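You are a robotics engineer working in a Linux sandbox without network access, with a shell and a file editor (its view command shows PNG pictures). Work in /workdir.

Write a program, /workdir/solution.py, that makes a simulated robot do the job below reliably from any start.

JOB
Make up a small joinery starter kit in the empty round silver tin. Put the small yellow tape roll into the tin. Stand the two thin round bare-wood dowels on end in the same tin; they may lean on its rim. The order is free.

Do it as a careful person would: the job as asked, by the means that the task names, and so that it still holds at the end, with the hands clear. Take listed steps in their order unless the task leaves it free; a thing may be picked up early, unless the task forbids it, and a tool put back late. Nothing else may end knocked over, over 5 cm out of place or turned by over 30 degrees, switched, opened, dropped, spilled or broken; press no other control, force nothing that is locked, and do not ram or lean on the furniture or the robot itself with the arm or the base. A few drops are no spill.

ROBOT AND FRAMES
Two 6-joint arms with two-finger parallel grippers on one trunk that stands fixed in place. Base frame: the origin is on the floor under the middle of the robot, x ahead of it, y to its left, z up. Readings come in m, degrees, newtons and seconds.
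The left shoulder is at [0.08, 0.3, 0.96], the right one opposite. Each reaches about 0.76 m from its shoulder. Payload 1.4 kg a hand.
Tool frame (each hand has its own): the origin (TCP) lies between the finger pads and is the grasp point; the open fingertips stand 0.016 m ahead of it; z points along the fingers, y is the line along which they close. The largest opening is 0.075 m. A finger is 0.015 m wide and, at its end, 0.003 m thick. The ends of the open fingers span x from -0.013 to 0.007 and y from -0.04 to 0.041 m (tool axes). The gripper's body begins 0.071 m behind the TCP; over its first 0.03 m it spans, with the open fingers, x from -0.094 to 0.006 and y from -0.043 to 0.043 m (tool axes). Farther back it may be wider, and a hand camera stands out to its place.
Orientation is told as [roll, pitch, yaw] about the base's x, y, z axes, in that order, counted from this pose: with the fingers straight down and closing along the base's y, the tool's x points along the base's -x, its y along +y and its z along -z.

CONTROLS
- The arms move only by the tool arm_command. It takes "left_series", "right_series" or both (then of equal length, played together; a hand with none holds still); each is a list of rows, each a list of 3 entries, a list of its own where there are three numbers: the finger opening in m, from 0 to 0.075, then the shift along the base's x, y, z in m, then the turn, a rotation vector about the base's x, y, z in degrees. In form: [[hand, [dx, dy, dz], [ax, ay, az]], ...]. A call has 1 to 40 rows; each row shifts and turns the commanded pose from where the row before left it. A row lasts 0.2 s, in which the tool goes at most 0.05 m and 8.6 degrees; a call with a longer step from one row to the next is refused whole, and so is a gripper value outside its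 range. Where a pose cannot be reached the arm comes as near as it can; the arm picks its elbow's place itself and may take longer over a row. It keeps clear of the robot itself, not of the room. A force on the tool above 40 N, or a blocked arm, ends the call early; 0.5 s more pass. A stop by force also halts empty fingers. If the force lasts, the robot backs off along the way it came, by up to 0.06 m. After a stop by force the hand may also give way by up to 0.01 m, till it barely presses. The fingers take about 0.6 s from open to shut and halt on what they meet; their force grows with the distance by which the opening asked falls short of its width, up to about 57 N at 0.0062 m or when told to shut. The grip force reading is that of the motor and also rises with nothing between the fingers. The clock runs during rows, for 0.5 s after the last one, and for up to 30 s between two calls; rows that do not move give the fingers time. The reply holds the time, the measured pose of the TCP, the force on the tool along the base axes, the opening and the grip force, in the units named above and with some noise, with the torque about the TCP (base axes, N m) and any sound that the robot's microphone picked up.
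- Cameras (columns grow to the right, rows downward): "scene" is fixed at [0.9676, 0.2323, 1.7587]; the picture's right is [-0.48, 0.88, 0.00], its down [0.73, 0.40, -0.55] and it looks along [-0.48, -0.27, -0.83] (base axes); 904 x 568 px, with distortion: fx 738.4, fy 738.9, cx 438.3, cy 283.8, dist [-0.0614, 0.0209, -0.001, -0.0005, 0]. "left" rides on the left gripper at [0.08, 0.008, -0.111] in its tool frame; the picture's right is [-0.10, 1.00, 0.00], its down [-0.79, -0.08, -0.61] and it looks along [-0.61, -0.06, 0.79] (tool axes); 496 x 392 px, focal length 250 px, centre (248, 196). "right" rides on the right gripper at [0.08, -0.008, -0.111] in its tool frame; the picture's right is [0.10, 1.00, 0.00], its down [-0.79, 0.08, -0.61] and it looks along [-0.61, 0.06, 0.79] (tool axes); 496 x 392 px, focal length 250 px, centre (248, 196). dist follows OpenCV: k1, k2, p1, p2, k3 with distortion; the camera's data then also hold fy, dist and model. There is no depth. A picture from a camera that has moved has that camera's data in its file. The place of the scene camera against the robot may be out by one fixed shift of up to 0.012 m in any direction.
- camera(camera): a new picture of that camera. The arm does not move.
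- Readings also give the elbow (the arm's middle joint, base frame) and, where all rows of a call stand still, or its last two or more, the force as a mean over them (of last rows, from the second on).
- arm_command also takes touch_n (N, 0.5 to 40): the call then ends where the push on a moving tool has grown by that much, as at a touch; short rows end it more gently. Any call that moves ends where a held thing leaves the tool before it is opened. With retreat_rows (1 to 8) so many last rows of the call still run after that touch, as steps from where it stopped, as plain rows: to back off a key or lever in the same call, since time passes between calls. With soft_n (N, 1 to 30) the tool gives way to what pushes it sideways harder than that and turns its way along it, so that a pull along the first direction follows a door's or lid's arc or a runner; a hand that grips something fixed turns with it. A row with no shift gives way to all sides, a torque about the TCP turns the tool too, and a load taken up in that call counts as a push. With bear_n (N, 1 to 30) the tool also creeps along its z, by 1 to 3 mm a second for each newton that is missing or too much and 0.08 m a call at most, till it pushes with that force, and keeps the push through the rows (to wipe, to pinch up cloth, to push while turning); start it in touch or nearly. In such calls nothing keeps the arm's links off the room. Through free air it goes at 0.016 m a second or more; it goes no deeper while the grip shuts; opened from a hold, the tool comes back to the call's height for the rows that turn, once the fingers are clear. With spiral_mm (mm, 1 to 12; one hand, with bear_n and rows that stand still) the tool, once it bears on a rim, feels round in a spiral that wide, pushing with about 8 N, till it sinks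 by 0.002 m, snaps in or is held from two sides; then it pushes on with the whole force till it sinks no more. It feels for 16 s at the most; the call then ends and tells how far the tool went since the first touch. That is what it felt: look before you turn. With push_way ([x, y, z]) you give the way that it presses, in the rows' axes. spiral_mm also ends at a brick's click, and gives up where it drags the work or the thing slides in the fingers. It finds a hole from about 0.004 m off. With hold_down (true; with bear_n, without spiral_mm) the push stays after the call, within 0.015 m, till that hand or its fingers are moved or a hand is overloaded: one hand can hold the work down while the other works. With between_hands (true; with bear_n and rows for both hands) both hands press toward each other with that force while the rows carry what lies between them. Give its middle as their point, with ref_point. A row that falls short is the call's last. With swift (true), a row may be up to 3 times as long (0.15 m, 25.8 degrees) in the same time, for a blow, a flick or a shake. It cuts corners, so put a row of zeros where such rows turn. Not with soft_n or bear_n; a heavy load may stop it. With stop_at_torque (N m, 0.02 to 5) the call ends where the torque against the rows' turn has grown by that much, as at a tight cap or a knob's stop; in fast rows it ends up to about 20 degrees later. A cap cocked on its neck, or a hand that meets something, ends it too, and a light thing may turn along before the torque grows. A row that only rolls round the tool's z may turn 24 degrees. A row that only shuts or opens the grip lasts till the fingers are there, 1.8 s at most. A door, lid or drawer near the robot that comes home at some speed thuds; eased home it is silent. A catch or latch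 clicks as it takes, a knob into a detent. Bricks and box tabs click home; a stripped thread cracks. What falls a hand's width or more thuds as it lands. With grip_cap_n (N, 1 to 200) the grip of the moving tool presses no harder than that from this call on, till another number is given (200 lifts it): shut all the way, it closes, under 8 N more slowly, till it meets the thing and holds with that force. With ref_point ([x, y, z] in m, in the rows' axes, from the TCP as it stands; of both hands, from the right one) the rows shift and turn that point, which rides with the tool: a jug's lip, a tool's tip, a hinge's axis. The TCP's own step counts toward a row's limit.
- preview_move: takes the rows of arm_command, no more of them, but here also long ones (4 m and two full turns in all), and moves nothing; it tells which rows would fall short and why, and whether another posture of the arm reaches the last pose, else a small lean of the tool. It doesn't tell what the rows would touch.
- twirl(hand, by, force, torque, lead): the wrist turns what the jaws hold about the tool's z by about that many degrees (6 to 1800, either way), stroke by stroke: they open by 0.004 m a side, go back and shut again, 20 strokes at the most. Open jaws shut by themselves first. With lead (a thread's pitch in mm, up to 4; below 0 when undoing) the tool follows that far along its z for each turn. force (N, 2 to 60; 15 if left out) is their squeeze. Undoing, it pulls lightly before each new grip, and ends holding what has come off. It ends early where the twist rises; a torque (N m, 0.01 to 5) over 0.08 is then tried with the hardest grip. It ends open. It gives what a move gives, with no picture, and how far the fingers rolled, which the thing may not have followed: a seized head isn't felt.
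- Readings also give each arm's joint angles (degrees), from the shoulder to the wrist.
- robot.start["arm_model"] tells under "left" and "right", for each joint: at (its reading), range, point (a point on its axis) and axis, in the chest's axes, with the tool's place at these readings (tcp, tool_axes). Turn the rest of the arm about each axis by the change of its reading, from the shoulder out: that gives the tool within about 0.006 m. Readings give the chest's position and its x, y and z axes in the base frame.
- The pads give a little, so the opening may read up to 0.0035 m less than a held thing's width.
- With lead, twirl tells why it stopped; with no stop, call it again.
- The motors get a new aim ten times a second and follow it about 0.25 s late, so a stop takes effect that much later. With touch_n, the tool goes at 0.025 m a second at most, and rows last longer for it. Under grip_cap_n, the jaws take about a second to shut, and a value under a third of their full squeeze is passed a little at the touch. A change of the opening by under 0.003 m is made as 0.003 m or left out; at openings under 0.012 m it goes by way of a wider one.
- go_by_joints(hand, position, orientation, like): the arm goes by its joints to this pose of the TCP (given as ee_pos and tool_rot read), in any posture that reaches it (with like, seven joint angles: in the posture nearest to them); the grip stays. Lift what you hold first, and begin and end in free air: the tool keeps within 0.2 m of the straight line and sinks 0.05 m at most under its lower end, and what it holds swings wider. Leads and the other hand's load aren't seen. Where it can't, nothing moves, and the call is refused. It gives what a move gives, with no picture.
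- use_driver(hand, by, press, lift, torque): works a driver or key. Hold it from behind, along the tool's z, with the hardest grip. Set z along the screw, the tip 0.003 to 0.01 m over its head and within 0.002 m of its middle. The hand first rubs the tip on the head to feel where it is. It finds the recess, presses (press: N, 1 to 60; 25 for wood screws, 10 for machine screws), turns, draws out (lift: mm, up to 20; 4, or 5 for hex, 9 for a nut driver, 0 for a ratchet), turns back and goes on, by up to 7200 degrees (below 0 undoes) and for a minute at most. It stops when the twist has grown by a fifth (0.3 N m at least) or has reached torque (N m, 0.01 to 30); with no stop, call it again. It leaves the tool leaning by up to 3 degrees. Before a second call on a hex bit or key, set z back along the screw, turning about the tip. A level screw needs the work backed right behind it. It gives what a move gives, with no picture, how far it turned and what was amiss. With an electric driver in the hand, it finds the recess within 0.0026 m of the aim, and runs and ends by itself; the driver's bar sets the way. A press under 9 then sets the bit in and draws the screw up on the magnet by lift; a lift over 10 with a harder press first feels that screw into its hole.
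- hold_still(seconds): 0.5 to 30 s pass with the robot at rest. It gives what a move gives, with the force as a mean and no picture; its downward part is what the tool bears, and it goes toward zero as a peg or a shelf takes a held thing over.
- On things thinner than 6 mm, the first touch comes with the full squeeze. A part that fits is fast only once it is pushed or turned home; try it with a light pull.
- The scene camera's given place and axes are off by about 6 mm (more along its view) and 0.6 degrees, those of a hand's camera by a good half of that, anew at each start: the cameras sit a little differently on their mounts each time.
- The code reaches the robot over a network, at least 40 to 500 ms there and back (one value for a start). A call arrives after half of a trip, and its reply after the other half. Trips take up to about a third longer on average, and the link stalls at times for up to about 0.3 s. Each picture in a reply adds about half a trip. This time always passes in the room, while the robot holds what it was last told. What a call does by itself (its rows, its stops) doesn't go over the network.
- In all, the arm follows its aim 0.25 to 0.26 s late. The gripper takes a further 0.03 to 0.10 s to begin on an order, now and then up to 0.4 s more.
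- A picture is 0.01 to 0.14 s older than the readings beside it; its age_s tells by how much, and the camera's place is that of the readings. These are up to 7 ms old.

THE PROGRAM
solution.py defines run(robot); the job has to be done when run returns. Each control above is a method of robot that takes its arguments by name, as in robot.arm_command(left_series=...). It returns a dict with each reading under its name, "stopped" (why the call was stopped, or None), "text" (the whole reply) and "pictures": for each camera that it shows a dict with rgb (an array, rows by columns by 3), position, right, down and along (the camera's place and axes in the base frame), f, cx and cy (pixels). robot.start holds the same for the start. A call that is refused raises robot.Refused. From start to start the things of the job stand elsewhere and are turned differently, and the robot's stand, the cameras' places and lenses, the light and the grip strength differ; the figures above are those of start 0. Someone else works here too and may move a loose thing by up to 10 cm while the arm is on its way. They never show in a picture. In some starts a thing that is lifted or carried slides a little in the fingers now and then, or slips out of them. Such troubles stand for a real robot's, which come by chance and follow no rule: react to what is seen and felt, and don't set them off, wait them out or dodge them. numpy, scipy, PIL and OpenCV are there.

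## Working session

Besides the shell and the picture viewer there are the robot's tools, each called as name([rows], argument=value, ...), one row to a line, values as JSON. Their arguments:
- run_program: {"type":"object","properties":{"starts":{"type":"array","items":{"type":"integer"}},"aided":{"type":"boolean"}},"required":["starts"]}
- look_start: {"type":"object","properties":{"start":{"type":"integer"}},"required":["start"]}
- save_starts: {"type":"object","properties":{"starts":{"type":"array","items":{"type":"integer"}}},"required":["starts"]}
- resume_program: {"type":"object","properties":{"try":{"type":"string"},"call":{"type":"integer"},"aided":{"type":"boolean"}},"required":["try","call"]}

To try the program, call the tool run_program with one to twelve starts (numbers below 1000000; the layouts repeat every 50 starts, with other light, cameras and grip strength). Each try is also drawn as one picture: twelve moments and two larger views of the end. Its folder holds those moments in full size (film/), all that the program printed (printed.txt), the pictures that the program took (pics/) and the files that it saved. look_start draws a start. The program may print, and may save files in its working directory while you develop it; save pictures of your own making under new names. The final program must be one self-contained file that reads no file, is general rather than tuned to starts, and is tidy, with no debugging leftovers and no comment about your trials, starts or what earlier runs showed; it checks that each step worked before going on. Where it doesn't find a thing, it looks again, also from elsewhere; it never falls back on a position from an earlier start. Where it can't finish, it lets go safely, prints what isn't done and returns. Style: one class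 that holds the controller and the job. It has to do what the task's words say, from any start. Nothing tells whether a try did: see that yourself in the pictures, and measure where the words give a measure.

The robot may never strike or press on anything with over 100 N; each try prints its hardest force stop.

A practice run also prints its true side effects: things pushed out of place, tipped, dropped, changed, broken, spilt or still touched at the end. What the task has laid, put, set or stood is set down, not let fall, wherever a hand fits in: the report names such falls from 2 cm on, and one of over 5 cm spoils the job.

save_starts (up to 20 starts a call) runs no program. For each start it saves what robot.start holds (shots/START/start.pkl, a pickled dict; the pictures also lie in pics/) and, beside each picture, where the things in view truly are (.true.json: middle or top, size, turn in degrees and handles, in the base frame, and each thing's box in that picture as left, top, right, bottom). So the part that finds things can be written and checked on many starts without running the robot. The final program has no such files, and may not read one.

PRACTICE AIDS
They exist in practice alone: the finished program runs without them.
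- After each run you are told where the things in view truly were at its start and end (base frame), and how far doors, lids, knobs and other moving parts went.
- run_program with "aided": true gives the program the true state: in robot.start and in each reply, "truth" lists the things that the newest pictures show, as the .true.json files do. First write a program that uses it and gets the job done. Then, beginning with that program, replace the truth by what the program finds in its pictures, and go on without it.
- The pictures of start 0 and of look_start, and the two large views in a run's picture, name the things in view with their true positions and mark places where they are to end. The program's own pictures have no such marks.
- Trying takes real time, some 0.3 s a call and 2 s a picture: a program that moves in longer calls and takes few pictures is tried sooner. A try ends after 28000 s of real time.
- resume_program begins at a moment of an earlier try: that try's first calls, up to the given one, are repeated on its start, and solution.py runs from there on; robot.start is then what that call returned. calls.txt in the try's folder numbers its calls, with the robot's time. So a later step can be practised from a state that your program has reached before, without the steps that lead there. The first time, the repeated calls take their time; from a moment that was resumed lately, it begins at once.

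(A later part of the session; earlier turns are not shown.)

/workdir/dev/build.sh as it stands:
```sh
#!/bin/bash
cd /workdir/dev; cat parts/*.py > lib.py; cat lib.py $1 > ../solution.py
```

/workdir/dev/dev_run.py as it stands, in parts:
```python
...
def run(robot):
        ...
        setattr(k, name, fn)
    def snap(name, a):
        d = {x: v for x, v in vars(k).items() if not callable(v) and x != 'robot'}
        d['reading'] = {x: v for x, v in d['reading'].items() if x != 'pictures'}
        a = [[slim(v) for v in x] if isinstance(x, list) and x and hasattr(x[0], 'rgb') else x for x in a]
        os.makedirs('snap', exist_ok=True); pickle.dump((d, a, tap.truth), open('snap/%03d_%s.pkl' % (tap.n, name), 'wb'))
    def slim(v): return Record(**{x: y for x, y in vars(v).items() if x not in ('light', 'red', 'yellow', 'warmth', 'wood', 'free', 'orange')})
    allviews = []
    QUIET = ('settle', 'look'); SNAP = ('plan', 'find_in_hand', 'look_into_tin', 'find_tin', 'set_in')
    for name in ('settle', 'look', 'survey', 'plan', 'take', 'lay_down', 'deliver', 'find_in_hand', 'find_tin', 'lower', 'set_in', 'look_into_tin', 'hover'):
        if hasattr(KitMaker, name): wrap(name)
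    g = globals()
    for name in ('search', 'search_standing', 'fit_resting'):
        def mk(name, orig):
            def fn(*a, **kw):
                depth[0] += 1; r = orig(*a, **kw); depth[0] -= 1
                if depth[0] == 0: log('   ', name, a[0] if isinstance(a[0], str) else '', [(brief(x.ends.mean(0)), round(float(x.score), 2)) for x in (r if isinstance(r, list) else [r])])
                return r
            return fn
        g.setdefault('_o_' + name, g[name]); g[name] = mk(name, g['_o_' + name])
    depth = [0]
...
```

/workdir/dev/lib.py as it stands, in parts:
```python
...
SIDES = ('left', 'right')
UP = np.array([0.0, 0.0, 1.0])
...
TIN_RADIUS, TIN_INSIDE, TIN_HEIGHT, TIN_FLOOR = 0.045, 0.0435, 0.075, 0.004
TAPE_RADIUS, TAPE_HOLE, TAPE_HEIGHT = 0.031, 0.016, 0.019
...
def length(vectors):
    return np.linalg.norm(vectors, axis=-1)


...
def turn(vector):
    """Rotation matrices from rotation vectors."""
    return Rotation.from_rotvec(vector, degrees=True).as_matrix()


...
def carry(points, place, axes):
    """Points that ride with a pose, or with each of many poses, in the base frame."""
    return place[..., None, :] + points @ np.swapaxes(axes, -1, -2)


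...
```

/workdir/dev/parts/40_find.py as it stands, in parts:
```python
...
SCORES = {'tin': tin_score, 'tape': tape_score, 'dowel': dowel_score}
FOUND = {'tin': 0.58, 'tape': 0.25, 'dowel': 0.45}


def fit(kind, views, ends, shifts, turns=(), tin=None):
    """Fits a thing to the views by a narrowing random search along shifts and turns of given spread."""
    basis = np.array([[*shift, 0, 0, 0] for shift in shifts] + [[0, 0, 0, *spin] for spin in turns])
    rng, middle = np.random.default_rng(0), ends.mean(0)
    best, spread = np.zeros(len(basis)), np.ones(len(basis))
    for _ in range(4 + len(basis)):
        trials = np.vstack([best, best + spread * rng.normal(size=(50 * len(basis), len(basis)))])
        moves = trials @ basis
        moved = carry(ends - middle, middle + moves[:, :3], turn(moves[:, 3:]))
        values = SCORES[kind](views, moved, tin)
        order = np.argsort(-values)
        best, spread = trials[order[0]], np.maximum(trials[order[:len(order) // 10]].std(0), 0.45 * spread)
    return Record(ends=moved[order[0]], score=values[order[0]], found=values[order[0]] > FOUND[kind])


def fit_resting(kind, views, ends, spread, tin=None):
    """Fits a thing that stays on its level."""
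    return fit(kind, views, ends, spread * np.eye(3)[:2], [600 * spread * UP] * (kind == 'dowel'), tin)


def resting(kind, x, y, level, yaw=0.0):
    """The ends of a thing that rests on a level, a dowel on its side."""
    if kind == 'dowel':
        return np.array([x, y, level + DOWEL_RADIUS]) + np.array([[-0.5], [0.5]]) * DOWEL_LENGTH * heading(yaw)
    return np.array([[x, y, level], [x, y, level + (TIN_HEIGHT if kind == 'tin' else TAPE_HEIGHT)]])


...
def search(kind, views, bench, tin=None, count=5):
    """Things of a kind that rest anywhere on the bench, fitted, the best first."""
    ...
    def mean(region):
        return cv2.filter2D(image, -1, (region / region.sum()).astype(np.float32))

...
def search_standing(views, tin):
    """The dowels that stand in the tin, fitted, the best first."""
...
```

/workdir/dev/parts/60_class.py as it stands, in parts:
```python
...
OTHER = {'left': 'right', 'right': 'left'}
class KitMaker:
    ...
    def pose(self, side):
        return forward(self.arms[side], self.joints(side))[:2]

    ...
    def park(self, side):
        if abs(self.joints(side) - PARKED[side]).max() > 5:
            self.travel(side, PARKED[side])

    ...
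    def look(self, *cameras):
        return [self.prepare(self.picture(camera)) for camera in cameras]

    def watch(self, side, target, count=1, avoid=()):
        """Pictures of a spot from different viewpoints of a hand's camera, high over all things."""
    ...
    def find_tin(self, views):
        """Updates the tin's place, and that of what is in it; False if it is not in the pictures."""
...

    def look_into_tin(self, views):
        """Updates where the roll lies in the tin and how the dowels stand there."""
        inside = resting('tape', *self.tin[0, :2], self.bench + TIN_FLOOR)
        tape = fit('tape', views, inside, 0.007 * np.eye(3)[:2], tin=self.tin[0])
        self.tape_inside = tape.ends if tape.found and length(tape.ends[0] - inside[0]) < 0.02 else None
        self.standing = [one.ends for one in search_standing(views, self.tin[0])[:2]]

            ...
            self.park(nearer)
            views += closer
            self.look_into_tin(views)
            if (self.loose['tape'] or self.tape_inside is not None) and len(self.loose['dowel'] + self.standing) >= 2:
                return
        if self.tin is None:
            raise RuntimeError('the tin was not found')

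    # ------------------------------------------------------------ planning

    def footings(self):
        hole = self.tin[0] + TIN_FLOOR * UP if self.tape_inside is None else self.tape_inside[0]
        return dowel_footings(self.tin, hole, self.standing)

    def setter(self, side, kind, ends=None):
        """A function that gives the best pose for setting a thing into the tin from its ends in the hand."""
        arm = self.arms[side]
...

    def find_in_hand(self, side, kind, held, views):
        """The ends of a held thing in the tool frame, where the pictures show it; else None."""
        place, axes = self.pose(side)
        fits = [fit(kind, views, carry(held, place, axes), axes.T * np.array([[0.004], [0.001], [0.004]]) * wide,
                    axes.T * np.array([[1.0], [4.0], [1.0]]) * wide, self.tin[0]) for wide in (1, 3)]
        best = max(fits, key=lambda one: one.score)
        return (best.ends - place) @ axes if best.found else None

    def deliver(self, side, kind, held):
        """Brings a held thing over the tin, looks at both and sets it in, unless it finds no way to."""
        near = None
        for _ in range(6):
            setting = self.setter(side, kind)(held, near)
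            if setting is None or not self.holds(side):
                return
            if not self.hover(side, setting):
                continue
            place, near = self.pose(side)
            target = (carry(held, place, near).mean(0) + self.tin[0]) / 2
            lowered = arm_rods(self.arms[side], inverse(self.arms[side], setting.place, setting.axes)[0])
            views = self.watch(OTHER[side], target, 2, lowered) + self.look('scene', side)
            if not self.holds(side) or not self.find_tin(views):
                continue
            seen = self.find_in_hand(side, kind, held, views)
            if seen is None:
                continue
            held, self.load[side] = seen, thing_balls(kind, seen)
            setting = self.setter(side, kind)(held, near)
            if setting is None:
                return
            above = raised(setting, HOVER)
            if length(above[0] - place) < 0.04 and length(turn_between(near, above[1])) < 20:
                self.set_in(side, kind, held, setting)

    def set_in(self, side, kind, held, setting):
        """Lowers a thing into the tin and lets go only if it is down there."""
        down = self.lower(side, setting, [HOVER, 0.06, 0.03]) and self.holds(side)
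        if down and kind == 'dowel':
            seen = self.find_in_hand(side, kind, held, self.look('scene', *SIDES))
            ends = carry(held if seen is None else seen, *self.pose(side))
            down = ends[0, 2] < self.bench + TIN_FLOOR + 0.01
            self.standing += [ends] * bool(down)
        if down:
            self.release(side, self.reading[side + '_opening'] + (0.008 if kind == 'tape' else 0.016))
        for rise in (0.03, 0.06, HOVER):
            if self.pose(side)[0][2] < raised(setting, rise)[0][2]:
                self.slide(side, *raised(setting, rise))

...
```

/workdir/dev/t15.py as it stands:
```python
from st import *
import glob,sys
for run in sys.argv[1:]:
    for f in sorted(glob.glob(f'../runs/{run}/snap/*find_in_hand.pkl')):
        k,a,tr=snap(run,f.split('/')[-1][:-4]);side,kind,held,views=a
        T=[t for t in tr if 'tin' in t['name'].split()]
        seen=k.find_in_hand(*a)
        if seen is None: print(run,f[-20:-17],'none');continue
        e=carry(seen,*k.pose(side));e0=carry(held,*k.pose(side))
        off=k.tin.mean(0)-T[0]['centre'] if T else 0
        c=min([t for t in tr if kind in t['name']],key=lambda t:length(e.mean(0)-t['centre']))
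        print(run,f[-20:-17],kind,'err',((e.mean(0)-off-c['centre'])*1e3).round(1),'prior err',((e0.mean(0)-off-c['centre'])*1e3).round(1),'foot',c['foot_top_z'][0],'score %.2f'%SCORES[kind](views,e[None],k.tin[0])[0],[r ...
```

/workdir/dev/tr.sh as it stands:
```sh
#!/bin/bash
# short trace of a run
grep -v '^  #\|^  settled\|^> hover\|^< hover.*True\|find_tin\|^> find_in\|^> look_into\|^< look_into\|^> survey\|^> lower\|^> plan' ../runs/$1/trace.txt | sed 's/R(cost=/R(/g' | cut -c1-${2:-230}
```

View /workdir/dev/m.png

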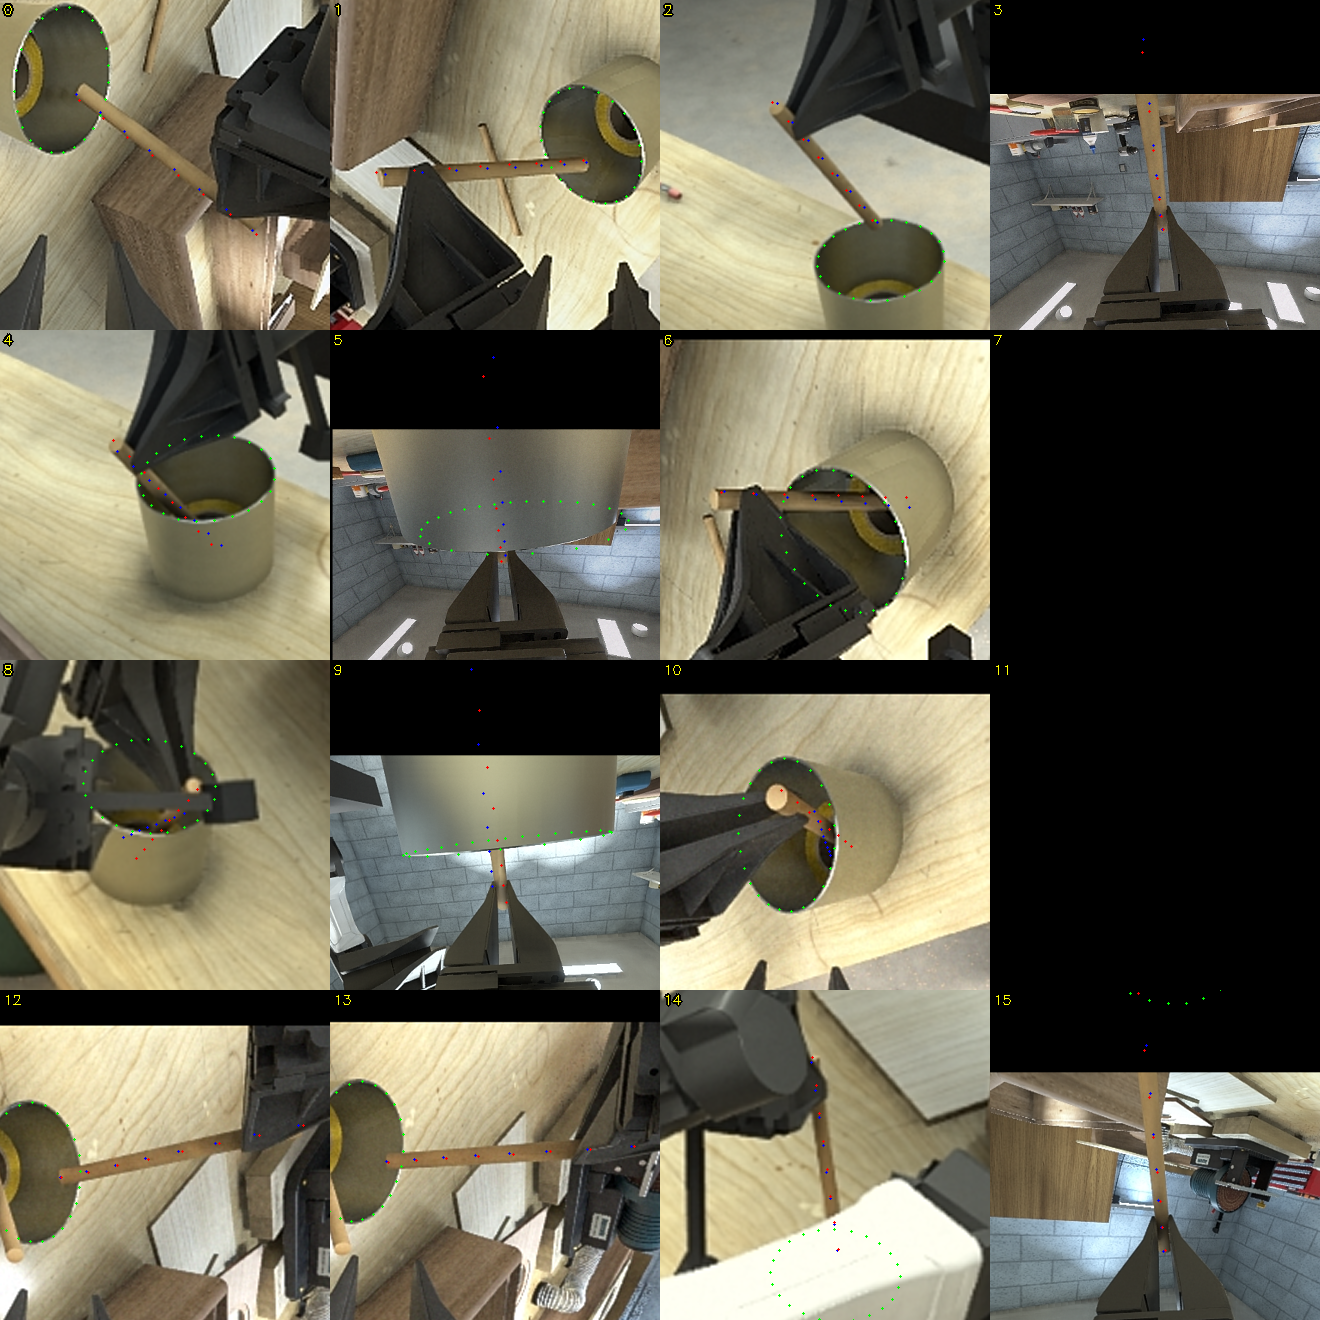

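```bash
cd /workdir/dev; cat > sub.py <<'E'
def sub(p,pairs):
    s=open(p).read()
    for a,b in pairs:
        assert s.count(a)==1,(p,a,s.count(a))
        s=s.replace(a,b)
    open(p,'w').write(s)
def between(p,a,b,new):
    s=open(p).read();i=s.index(a);j=s.index(b,i)
    open(p,'w').write(s[:i]+new+s[j:])
E
python - <<'E'
from sub import *
between('parts/40_find.py','def fit(kind','def fit_resting','''def fit(kind, views, ends, shifts, turns=(), tin=None, stiffness=0.002):
    """Fits a thing to the views by a narrowing random search along shifts and turns of given spread.

    The stiffness holds it at the given ends where the views leave it free.
    """
    basis = np.array([[*shift, 0, 0, 0] for shift in shifts] + [[0, 0, 0, *spin] for spin in turns])
    rng, middle = np.random.default_rng(0), ends.mean(0)
    best, spread = np.zeros(len(basis)), np.ones(len(basis))
    for _ in range(4 + len(basis)):
        trials = np.vstack([best, best + spread * rng.normal(size=(50 * len(basis), len(basis)))])
        moves = trials @ basis
        moved = carry(ends - middle, middle + moves[:, :3], turn(moves[:, 3:]))
        values = SCORES[kind](views, moved, tin)
        order = np.argsort(stiffness * length(trials) - values)
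        best, spread = trials[order[0]], np.maximum(trials[order[:len(order) // 10]].std(0), 0.45 * spread)
    return Record(ends=moved[order[0]], score=values[order[0]], found=values[order[0]] > FOUND[kind])


''')
sub('parts/40_find.py',[("'tape': 0.25, 'dowel': 0.45","'tape': 0.22, 'dowel': 0.45")])
p='parts/60_class.py'
between(p,'    def find_in_hand','    def deliver','''    def find_in_hand(self, side, kind, held, views):
        """The ends of a held thing in the tool frame, where the pictures show it; else None."""
        place, axes = self.pose(side)
        shifts, turns = axes.T * [[0.004], [0.002], [0.004]], axes.T * [[1.0], [4.0], [1.0]]
        close, wide = (fit(kind, views, carry(held, place, axes), k * shifts, k * turns, self.tin[0], 0.04) for k in (1, 4))
        best = wide if wide.score > close.score + 0.15 else close
        return (best.ends - place) @ axes if best.found else None

''')
between(p,'    def look_into_tin','    # ------------------------------------------------------------ planning','''    def look_into_tin(self):
        """Updates where the roll lies in the tin; gives the pictures and the dowels that stand there."""
        side = min(SIDES, key=lambda side: length(self.tin[0] - self.arms[side].base))
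        views = self.watch(side, self.tin.mean(0), 3)
        self.park(side)
        views += self.look('scene')
        floor = resting('tape', *self.tin[0, :2], self.bench + TIN_FLOOR)
        tape = fit('tape', views, floor, 0.007 * np.eye(3)[:2], tin=self.tin[0])
        if not tape.found:
            tape = fit('tape', views, floor + 0.01 * UP, 0.01 * np.eye(3), 30 * np.eye(3)[:2], self.tin[0])
        if tape.found and length(tape.ends.mean(0) - floor[1]) < TAPE_RADIUS:
            self.tape_inside = tape.ends
        return search_standing(views, self.tin[0])

    def survey(self):
        """Finds all things anew, and looks again from elsewhere while one is missing."""
        views = []
        for attempt in range(3):
            for side in SIDES:
                self.park(side)
            views += self.look('scene')
            for side, across in zip(SIDES, (1, -1)):
                for y in (0.3, 0.15, 0.0):
                    offset = attempt * self.rng.uniform(-0.06, 0.06, 2)
                    views += self.watch(side, np.array([self.edge + 0.12 + offset[0], across * y + offset[1], self.bench]))
                self.park(side)
            if not self.find_tin(views):
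                continue
            tapes, lying = ([one for one in search(kind, views, self.bench, self.tin[0])
                             if length((one.ends.mean(0) - self.tin[0])[:2]) > TIN_RADIUS] for kind in ('tape', 'dowel'))
            standing = [] if tapes and len(lying) >= 2 else self.look_into_tin()
            dowels = sorted([(one.score, False, one.ends) for one in lying] + [(one.score, True, one.ends) for one in standing],
                            key=lambda entry: -entry[0])[:2]
            self.standing = [ends for _, inside, ends in dowels if inside]
            self.loose = {'tape': [one.ends for one in tapes[:1] if self.tape_inside is None],
                          'dowel': [ends for _, inside, ends in dowels if not inside]}
            if len(dowels) == 2 and (tapes or self.tape_inside is not None):
                return
        if self.tin is None:
            raise RuntimeError('the tin was not found')

''')
sub(p,[("self.look('scene', *SIDES))","self.look('scene', OTHER[side]))"),
("Updates where the roll lies in the tin; gives the pictures and the dowels that stand there.","Updates where the roll lies in the tin and gives the dowels that stand there.")])
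sub('dev_run.py',[("'look_into_tin', 'find_tin', 'set_in')","'look_into_tin', 'find_tin', 'set_in', 'survey')"),
("for name in ('search', 'search_standing', 'fit_resting'):","for name in ('search', 'search_standing', 'fit_resting', 'fit'):"),
])
E
./build.sh dev_run.py; OMP_NUM_THREADS=1 python t15.py 010_start7 010_start1
```

```text
010_start7 126 tape err [-0.7  1.3  1.5] prior err [0.4 1.1 1.7] foot 0.973 score 0.81 [0.78, 0.8, 0.68, 0.94]
010_start7 218 dowel err [-1.3 -4.6  2.4] prior err [ 0.4 -5.2  2.9] foot 0.975 score 0.69 [0.28, 0.9, 0.79, 0.8]
010_start7 225 dowel err [-0.9  0.1  0. ] prior err [-2.1 -4.9  0.1] foot 0.883 score 0.72 [0.68, 0.04, 0.83]
010_start7 276 dowel err [ 1.5  1.  -0.3] prior err [-2.2 -3.4  3.5] foot 0.971 score 0.83 [0.83, 0.96, 0.75, 0.79]
010_start7 284 dowel err [-0.5 -1.9  1.6] prior err [0.3 0.4 1.6] foot 0.884 score 0.78 [0.76, 0.73, 0.67]
010_start1 097 tape err [-0.9  0.3  0.4] prior err [-0.9  1.6  0. ] foot 0.978 score 0.74 [0.72, 0.62, 0.67, 0.86]
010_start1 153 dowel err [-0.2 -0.9  0.4] prior err [ 0.2 -3.9  2.2] foot 0.977 score 0.86 [0.8, 0.94, 0.63, 0.87]
010_start1 160 dowel err [-0.2 -0.8  3.2] prior err [ 0.9  0.7 -3.2] foot 0.885 score 0.64 [0.0, 0.62, 0.51]
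010_start1 214 dowel err [-2.2 -3.8  1.5] prior err [-2.  -3.6  1.5] foot 0.972 score 0.95 [0.96, 0.96, 0.48, 0.93]
010_start1 221 dowel err [-3.3 -5.6 -1.2] prior err [-2.6 -5.  -0.1] foot 0.883 score 0.83 [0.0, 0.83, 0.64]
```

run_program(starts=[0,3,5,17,2,4], aided=true)

```text
start 0: the program did not end by itself; ended at 4517 s after 1706 calls; force stops 0; side effects: dowel is still touched; picture: runs/011_start0/film.png
truly, at the start (base frame, m): insulating tape middle [0.711, -0.218, 0.889], turned -136.0 degrees; scrap tin middle [0.71, -0.065, 0.918], turned 69.0 degrees; beech dowel middle [0.582, 0.242, 0.885], turned 21.0 degrees; beech dowel middle [0.593, 0.095, 0.885], turned 166.0 degrees; pencil middle [0.595, -0.45, 0.884], turned -90.0 degrees; blast gate middle [0.569, 0.53, 0.64], slid to 0.0 (shut 0.0, open 0.07)
truly, at the end (base frame, m): insulating tape middle [0.719, -0.065, 0.914], turned -66.0 degrees; scrap tin middle [0.714, -0.067, 0.918], turned 70.0 degrees; beech dowel middle [0.677, -0.067, 1.07], turned 0.0 degrees; beech dowel middle [0.671, -0.36, 0.885], turned -156.0 degrees; meter switch middle [0.845, -0.359, 0.91], slid to 0.0 (shut 0.0, open 0.012)
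truly, parts that move: blast gate slides from 0 (shut) to 70 (open) mm: 0 at the start, 0 to 0 on the way, 0 at the end; meter switch slides from 0 (shut) to 12 (open) mm: 0 at the start, 0 to 0 on the way, 0 at the end; sanding disc turns from 0 (shut) to 360 (open) degrees: 0 at the start, 0 to 0 on the way, 0 at the end

start 3: the program ran to its end; ended at 1257 s after 446 calls; force stops 0; side effects: dowel is still touched; picture: runs/011_start3/film.png
truly, at the start (base frame, m): insulating tape middle [0.563, -0.224, 0.889], turned 142.0 degrees; scrap tin middle [0.699, -0.124, 0.918], turned 147.0 degrees; beech dowel middle [0.614, 0.187, 0.885], turned 142.0 degrees; beech dowel middle [0.682, 0.005, 0.885], turned 14.0 degrees; pencil middle [0.595, -0.45, 0.884], turned -90.0 degrees; blast gate middle [0.569, 0.53, 0.64], slid to 0.0 (shut 0.0, open 0.07)
truly, at the end (base frame, m): insulating tape middle [0.755, -0.125, 0.914], turned -32.0 degrees; scrap tin middle [0.747, -0.13, 0.918], turned 163.0 degrees; beech dowel middle [0.614, 0.187, 0.885], turned 142.0 degrees; beech dowel middle [0.766, -0.15, 1.073], turned -80.0 degrees; meter switch middle [0.845, -0.359, 0.91], slid to 0.0 (shut 0.0, open 0.012); moisture meter middle [0.845, -0.406, 0.893], turned -90.0 degrees; pencil middle [0.595, -0.45, 0.884], turned -90.0 degrees; hardwood sample board middle [1.0, -0.46, 0.891], turned -87.0 degrees
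truly, parts that move: blast gate slides from 0 (shut) to 70 (open) mm: 0 at the start, 0 to 0 on the way, 0 at the end; meter switch slides from 0 (shut) to 12 (open) mm: 0 at the start, 0 to 0 on the way, 0 at the end
(world.clutter, cells), points[..., 2] - world.bench - CLUTTER_HEIGHT)
                     ~~~~~~^^^^^^^^^^^^^^^^^^^^^^
  File "solution.py", line 193, in sample
    values = cv2.remap(image, padded, None, cv2.INTER_LINEAR, borderMode=cv2.BORDER_REPLICATE)
cv2.error: OpenCV(4.12.0) /io/opencv/modules/imgproc/src/imgwarp.cpp:1703: error: (-215:Assertion failed) !_map1.empty() in function 'remap'


cpu 83 in True standing 0

start 5: the program ran to its end; ended at 1283 s after 419 calls; force stops 0; side effects: none; picture: runs/011_start5/film.png
truly, at the start (base frame, m): insulating tape middle [0.656, -0.206, 0.889], turned 154.0 degrees; scrap tin middle [0.625, 0.004, 0.918], turned -7.0 degrees; beech dowel middle [0.645, 0.232, 0.885], turned -13.0 degrees; beech dowel middle [0.515, 0.072, 0.885], turned 104.0 degrees; pencil middle [0.545, -0.4, 0.884], turned -90.0 degrees; blast gate middle [0.519, 0.58, 0.64], slid to 0.0 (shut 0.0, open 0.07); moisture meter middle [0.795, -0.356, 0.893], turned -90.0 degrees
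truly, at the end (base frame, m): insulating tape middle [0.628, 0.01, 0.893], turned 74.0 degrees; scrap tin middle [0.625, 0.004, 0.918], turned -7.0 degrees; beech dowel middle [0.609, 0.031, 0.946], turned -32.0 degrees; beech dowel middle [0.647, -0.012, 0.943], turned 136.0 degrees; pencil middle [0.545, -0.4, 0.884], turned -90.0 degrees
truly, parts that move: blast gate slides from 0 (shut) to 70 (open) mm: 0 at the start, 0 to 0 on the way, 0 at the end; meter switch slides from 0 (shut) to 12 (open) mm: 0 at the start, 0 to 0 on the way, 0 at the end
cpu 93 in True standing 2

start 17: the program ran to its end; ended at 875 s after 321 calls; force stops 0; side effects: none; picture: runs/011_start17/film.png
truly, at the start (base frame, m): insulating tape middle [0.664, -0.243, 0.889], turned -22.0 degrees; scrap tin middle [0.599, -0.085, 0.918], turned 68.0 degrees; beech dowel middle [0.53, 0.218, 0.885], turned 150.0 degrees; beech dowel middle [0.567, 0.14, 0.885], turned 3.0 degrees; pencil middle [0.545, -0.4, 0.884], turned -90.0 degrees; blast gate middle [0.519, 0.58, 0.64], slid to 0.0 (shut 0.0, open 0.07); meter switch middle [0.795, -0.309, 0.91], slid to 0.0 (shut 0.0, open 0.012); moisture meter middle [0.795, -0.356, 0.893], turned -90.0 degrees
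truly, at the end (base frame, m): insulating tape middle [0.604, -0.085, 0.893], turned 70.0 degrees; scrap tin middle [0.6, -0.085, 0.918], turned 67.0 degrees; beech dowel middle [0.601, -0.113, 0.943], turned 90.0 degrees; beech dowel middle [0.593, -0.057, 0.945], turned -53.0 degrees; pencil middle [0.545, -0.4, 0.884], turned -90.0 degrees
truly, parts that move: blast gate slides from 0 (shut) to 70 (open) mm: 0 at the start, 0 to 0 on the way, 0 at the end; meter switch slides from 0 (shut) to 12 (open) mm: 0 at the start, 0 to 0 on the way, 0 at the end
cpu 68 in True standing 2

start 2: the program ran to its end; ended at 727 s after 290 calls; force stops 0; side effects: none; picture: runs/011_start2/film.png
truly, at the start (base frame, m): insulating tape middle [0.537, -0.302, 0.889], turned -8.0 degrees; scrap tin middle [0.528, -0.119, 0.918], turned 16.0 degrees; beech dowel middle [0.404, 0.238, 0.885], turned 114.0 degrees; beech dowel middle [0.563, 0.184, 0.885], turned -78.0 degrees; pencil middle [0.445, -0.4, 0.884], turned -90.0 degrees; blast gate middle [0.419, 0.58, 0.64], slid to 0.0 (shut 0.0, open 0.07); meter switch middle [0.695, -0.309, 0.91], slid to 0.0 (shut 0.0, open 0.012); moisture meter middle [0.695, -0.356, 0.893], turned -90.0 degrees
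truly, at the end (base frame, m): insulating tape middle [0.527, -0.116, 0.893], turned 55.0 degrees; scrap tin middle [0.526, -0.118, 0.918], turned 16.0 degrees; beech dowel middle [0.539, -0.142, 0.943], turned 117.0 degrees; beech dowel middle [0.521, -0.087, 0.946], turned -58.0 degrees; pencil middle [0.445, -0.4, 0.884], turned -90.0 degrees
truly, parts that move: blast gate slides from 0 (shut) to 70 (open) mm: 0 at the start, 0 to 0 on the way, 0 at the end; meter switch slides from 0 (shut) to 12 (open) mm: 0 at the start, 0 to 0 on the way, 0 at the end; fence lock turns from 0 (shut) to 90 (open) degrees: 0 at the start, 0 to 0 on the way, 0 at the end; sander fence slides from 0 (shut) to 60 (open) mm: 0 at the start, 0 to 0 on the way, 0 at the end; sanding disc turns from 0 (shut) to 360 (open) degrees: 0 at the start, 0 to 0 on the way, 0 at the end
cpu 70 in True standing 2

start 4: the program ran to its end; ended at 787 s after 290 calls; force stops 0; side effects: none; picture: runs/011_start4/film.png
truly, at the start (base frame, m): insulating tape middle [0.441, -0.258, 0.889], turned 63.0 degrees; scrap tin middle [0.439, 0.025, 0.918], turned 131.0 degrees; beech dowel middle [0.585, 0.272, 0.885], turned -62.0 degrees; beech dowel middle [0.595, 0.056, 0.885], turned 72.0 degrees; pencil middle [0.445, -0.45, 0.884], turned -90.0 degrees; blast gate middle [0.419, 0.53, 0.64], slid to 0.0 (shut 0.0, open 0.07); meter switch middle [0.695, -0.359, 0.91], slid to 0.0 (shut 0.0, open 0.012); moisture meter middle [0.695, -0.406, 0.893], turned -90.0 degrees
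truly, at the end (base frame, m): insulating tape middle [0.436, 0.021, 0.893], turned 170.0 degrees; scrap tin middle [0.437, 0.021, 0.918], turned 130.0 degrees; beech dowel middle [0.443, 0.049, 0.944], turned -98.0 degrees; beech dowel middle [0.424, -0.005, 0.945], turned 79.0 degrees; pencil middle [0.445, -0.45, 0.884], turned -90.0 degrees
truly, parts that move: blast gate slides from 0 (shut) to 70 (open) mm: 0 at the start, 0 to 0 on the way, 0 at the end; meter switch slides from 0 (shut) to 12 (open) mm: 0 at the start, 0 to 0 on the way, 0 at the end; fence lock turns from 0 (shut) to 90 (open) degrees: 0 at the start, 0 to 0 on the way, 0 at the end; sander fence slides from 0 (shut) to 60 (open) mm: 0 at the start, 0 to 0 on the way, 0 at the end; sanding disc turns from 0 (shut) to 360 (open) degrees: 0 at the start, 0 to 0 on the way, 0 at the end
cpu 61 in True standing 2
```

```bash
cd /workdir/dev; ./tr.sh 011_start0 200 | grep -v 'fit_resting tin' | head -64; ls -l --time-style=full-iso ../runs/011_*/printed.txt | cut -c30-
```

```text
    search tin [('[0.714,-0.063,0.921]', 0.74)]
    search tape [('[0.716,-0.215,0.893]', 0.62)]
    search dowel [('[0.586,0.245,0.889]', 0.65), ('[0.596,0.096,0.889]', 0.64)]
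< survey #78 tin [0.714,-0.063,0.884] tape ['[0.716,-0.215,0.884]'] in None lying ['[0.586,0.245,0.889]', '[0.596,0.096,0.889]'] standing [] cpu 6
< plan #78 R(27.77,side=right,grasp=R(3.702,key=[-1,49],held=[[0.013,0.022,0.017],[-0.001,0.022,0.004]]),aside=None) cpu 3.9
> take #78 right tape [[0.716,-0.215,0.884],[0.716,-0.215,0.903]] R(3.702,key=[-1,49],held=[[0.013,0.022,0.017],[-0.001,0.022,0.004]])
    fit_resting tape [('[0.717,-0.214,0.893]', 0.85)]
    fit_resting tape [('[0.717,-0.215,0.893]', 0.7)]
< lower #88 True cpu 0.0
< take #91 True cpu 0.3
> deliver #91 right tape [[0.013,0.022,0.017],[-0.001,0.022,0.004]]
    fit tape [('[0.72,-0.051,1.035]', 0.77)]
    fit tape [('[0.72,-0.051,1.035]', 0.77)]
< find_in_hand #99 [[0.014,0.023,0.019],[-0.001,0.023,0.007]] cpu 1.2
< deliver #99 None cpu 1.8
> lay_down #99 right tape [R(0.3935),R(0.3935),R(0.3935)]
< lower #106 True cpu 0.0
< lay_down #109 None cpu 0.1
    search tape [('[0.585,-0.305,0.893]', 0.56)]
    search dowel [('[0.585,0.244,0.889]', 0.83), ('[0.597,0.096,0.889]', 0.64)]
< survey #126 tin [0.715,-0.063,0.884] tape ['[0.585,-0.305,0.884]'] in None lying ['[0.585,0.244,0.889]', '[0.597,0.096,0.889]'] standing [] cpu 4
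< plan #126 R(26.72,side=right,grasp=R(2.643,key=[-1,49],held=[[0.013,0.022,0.017],[-0.001,0.022,0.004]]),aside=None) cpu 3.7
> take #126 right tape [[0.585,-0.305,0.884],[0.585,-0.305,0.903]] R(2.643,key=[-1,49],held=[[0.013,0.022,0.017],[-0.001,0.022,0.004]])
    fit_resting tape [('[0.586,-0.302,0.893]', 0.78)]
    fit_resting tape [('[0.587,-0.304,0.893]', 0.75)]
< lower #137 True cpu 0.0
< take #140 True cpu 0.3
> deliver #140 right tape [[0.013,0.022,0.017],[-0.001,0.022,0.004]]
    fit tape [('[0.715,-0.053,1.033]', 0.69)]
    fit tape [('[0.715,-0.053,1.034]', 0.69)]
< find_in_hand #149 [[0.012,0.023,0.015],[-0.002,0.023,0.002]] cpu 1.3
< deliver #149 None cpu 1.9
> lay_down #149 right tape [R(0.3944),R(0.3935),R(0.3935)]
< lower #154 True cpu 0.0
< lay_down #157 None cpu 0.1
    search tape [('[0.645,-0.197,0.893]', 0.69)]
    search dowel [('[0.586,0.244,0.889]', 0.89), ('[0.597,0.096,0.889]', 0.65)]
< survey #173 tin [0.715,-0.063,0.884] tape ['[0.645,-0.197,0.884]'] in None lying ['[0.586,0.244,0.889]', '[0.597,0.096,0.889]'] standing [] cpu 4
< plan #173 R(22.81,side=right,grasp=R(1.718,key=[-1,32],held=[[0.01,0.022,0.024],[0.0,0.022,0.008]]),aside=None) cpu 3.8
> take #173 right tape [[0.645,-0.197,0.884],[0.645,-0.197,0.903]] R(1.718,key=[-1,32],held=[[0.01,0.022,0.024],[0.0,0.022,0.008]])
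    fit_resting tape [('[0.645,-0.197,0.893]', 0.78)]
    fit_resting tape [('[0.647,-0.2,0.893]', 0.83)]
< lower #182 True cpu 0.0
< take #185 True cpu 0.3
> deliver #185 right tape [[0.01,0.022,0.024],[0.0,0.022,0.008]]
    fit tape [('[0.711,-0.055,1.032]', 0.78)]
    fit tape [('[0.711,-0.054,1.031]', 0.78)]
< find_in_hand #193 [[0.009,0.023,0.024],[-0.001,0.023,0.008]] cpu 1.1
> set_in #193 right tape [[0.009,0.023,0.024],[-0.001,0.023,0.008]] R(20.84,fall=0.04191,room=0.002995)
< lower #197 True cpu 0.0
< set_in #201 None cpu 0.0
< deliver #201 None cpu 1.9
    search tape [('[0.735,-0.062,0.893]', 0.23)]
    search dowel [('[0.586,0.246,0.889]', 0.88), ('[0.597,0.099,0.889]', 0.75)]
    fit tape [('[0.729,-0.07,0.897]', 0.25)]
    search_standing  []
< survey #231 tin [0.715,-0.062,0.884] tape [] in [13.4, -7.8, 4.0] lying ['[0.586,0.246,0.889]', '[0.597,0.099,0.889]'] standing [] cpu 6
< plan #231 R(12.96,side=left,grasp=R(0.5684,key=[180,16,0.115],held=[[-0.11,-0.0,0.044],[0.025,0.0,0.006]]),aside=R(1.846)) cpu 0.7
< plan #231 R(7.967,side=right,grasp=R(5.182,key=[180,48,0.126],held=[[-0.083,-0.0,0.11],[0.01,0.0,0.006]]),aside=None) cpu 0.2
> take #231 right dowel [[0.665,0.082,0.889],[0.529,0.115,0.889]] R(5.182,key=[180,48,0.126],held=[[-0.083,-0.0,0.11],[0.01,0.0,0.006]])
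    search tin []
    fit_resting dowel [('[0.597,0.097,0.889]', 0.64)]
    fit_resting dowel [('[0.602,0.095,0.889]', 0.7)]
< lower #244 True cpu 0.0
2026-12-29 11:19:40.603327862 +0000 ../runs/011_start0/printed.txt
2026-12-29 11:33:59.185655434 +0000 ../runs/011_start17/printed.txt
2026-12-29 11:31:40.361648797 +0000 ../runs/011_start2/printed.txt
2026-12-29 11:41:58.725678359 +0000 ../runs/011_start3/printed.txt
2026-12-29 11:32:34.553651388 +0000 ../runs/011_start4/printed.txt
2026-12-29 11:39:32.385671363 +0000 ../runs/011_start5/printed.txt
```

View /workdir/runs/011_start3/film.png

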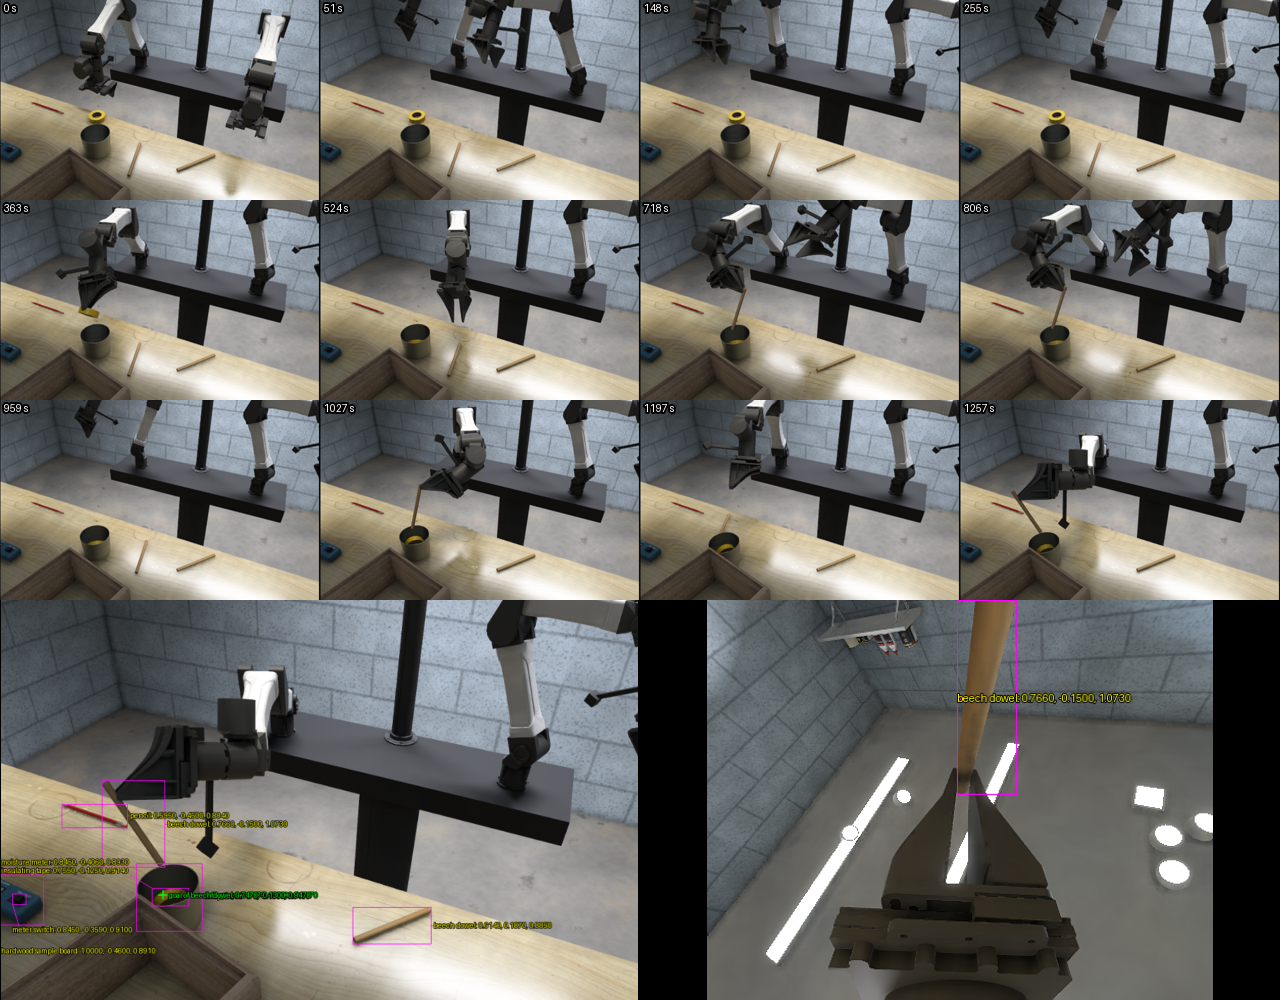

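```bash
cd /workdir/dev; tail -3 ../runs/011_start0/trace.txt | cut -c1-200; tail -3 ../runs/011_start0/calls.txt | cut -c1-200; cat ../runs/011_start0/printed.txt | tail -5; ls ../runs/011_start0/pics | wc -l; ls -l --time-style=full-iso ../runs/011_start0/ | cut -c25-;  grep -h '> set_in.*tape' ../runs/01[01]_*/trace.txt | cut -c1-150; sed -n '/> set_in #193/,/pic/p' ../runs/011_start0/trace.txt | cut -c1-150 | head -14; grep -A12 'set_in #201' ../runs/011_start0/trace.txt | grep pic | head -1
```

```text
> hover #1704 left R(cost=1.684)
  #1705 t4516 r 40 [0.1777, -0.5242, 1.0419] F [1.5, -0.9, 0.2] op 0.0295 0.1  
  #1706 t4517 r 6 [0.1583, -0.5202, 1.0407] F [2.3, -1.6, 0.7] op 0.0295 0.1  
1704 4506.9 s arm_command
1705 4515.5 s arm_command
1706 4517.3 s arm_command
932

   40515 1970-01-01 00:00:00.000000000 +0000 calls.txt
    4096 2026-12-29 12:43:58.037856165 +0000 film
 1628359 1970-01-01 00:00:00.000000000 +0000 film.png
   36864 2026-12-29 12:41:02.550447000 +0000 pics
       0 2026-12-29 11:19:40.603327862 +0000 printed.txt
   12288 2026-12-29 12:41:03.369847815 +0000 snap
   77157 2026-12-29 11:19:40.249855516 +0000 solution.py
  225106 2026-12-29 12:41:31.609849165 +0000 trace.txt
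> set_in #97 right tape [[0.01,-0.025,0.02],[-0.002,-0.025,0.005]] R(cost=1.419,fall=0.01245,room=0.006743)
> set_in #126 right tape [[0.008,0.023,0.021],[-0.002,0.023,0.004]] R(cost=2.679,fall=0.01148,room=0.004946)
> set_in #193 right tape [[0.009,0.023,0.024],[-0.001,0.023,0.008]] R(cost=20.84,fall=0.04191,room=0.002995)
> set_in #101 right tape [[0.007,0.023,0.024],[-0.002,0.023,0.007]] R(cost=3.232,fall=0.01223,room=0.00531)
> set_in #116 right tape [[0.006,0.024,0.024],[-0.003,0.024,0.008]] R(cost=3.062,fall=0.01208,room=0.005453)
> set_in #135 right tape [[0.009,0.023,0.02],[-0.001,0.023,0.004]] R(cost=3.297,fall=0.01617,room=0.006454)
> set_in #126 right tape [[0.006,0.023,0.02],[-0.002,0.023,0.002]] R(cost=13.89,fall=0.03366,room=0.004508)
> set_in #98 right tape [[0.006,0.023,0.022],[-0.001,0.023,0.004]] R(cost=2.892,fall=0.01608,room=0.006599)
> set_in #163 right tape [[0.01,-0.024,0.022],[0.0,-0.024,0.006]] R(cost=7.869,fall=0.02438,room=0.005484)
> set_in #193 right tape [[0.009,0.023,0.024],[-0.001,0.023,0.008]] R(cost=20.84,fall=0.04191,room=0.002995)
> lower #193 right R(cost=20.84,fall=0.04191,room=0.002995) [0.095,0.06,0.03]
  #194 t513 r 2 [0.7142, -0.0763, 1.0393] F [-1.1, 0.9, 1.7] op 0.0149 56.5  
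  settled [-0.2, 0.2, -4.3] [-0.2  0.4 -0.1]
  #195 t515 r 5 [0.7144, -0.0762, 1.0091] F [-10.1, -3.8, -2.5] op 0.0149 57.0  
  settled [-0.9, -0.3, -0.3] [-0.2  0.1 -0.1]
  #196 t517 r 5 [0.7143, -0.0761, 0.9794] F [-7.2, -3.3, -0.7] op 0.0149 56.8  
  settled [-1.8, -0.7, -0.7] [-0.2 -0.   0. ]
  #197 t519 r 8 [0.714, -0.0758, 0.9491] F [-12.9, -4.9, -1.4] op 0.0149 56.3  
< lower #197 True cpu 0.0
  #198 t520 r 3 [0.7161, -0.0756, 0.9551] F [-1.1, -0.7, 2.1] op 0.0228 0.0  
  #199 t522 r 4 [0.714, -0.0757, 0.9652] F [4.1, 1.5, -1.1] op 0.0228 0.0  
  #200 t523 r 6 [0.7136, -0.0757, 1.0044] F [8.7, 3.9, 0.6] op 0.0228 0.0  
  #201 t525 r 6 [0.7141, -0.0776, 1.0366] F [7.7, 3.3, 0.6] op 0.0228 0.1  
  #205 pic scene tape[0.719,-0.067,0.914] t90 tin[0.71,-0.065,0.918] t0 dowel[0.582,0.242,0.885] t0 dowel[0.593,0.095,0.885] t0
```

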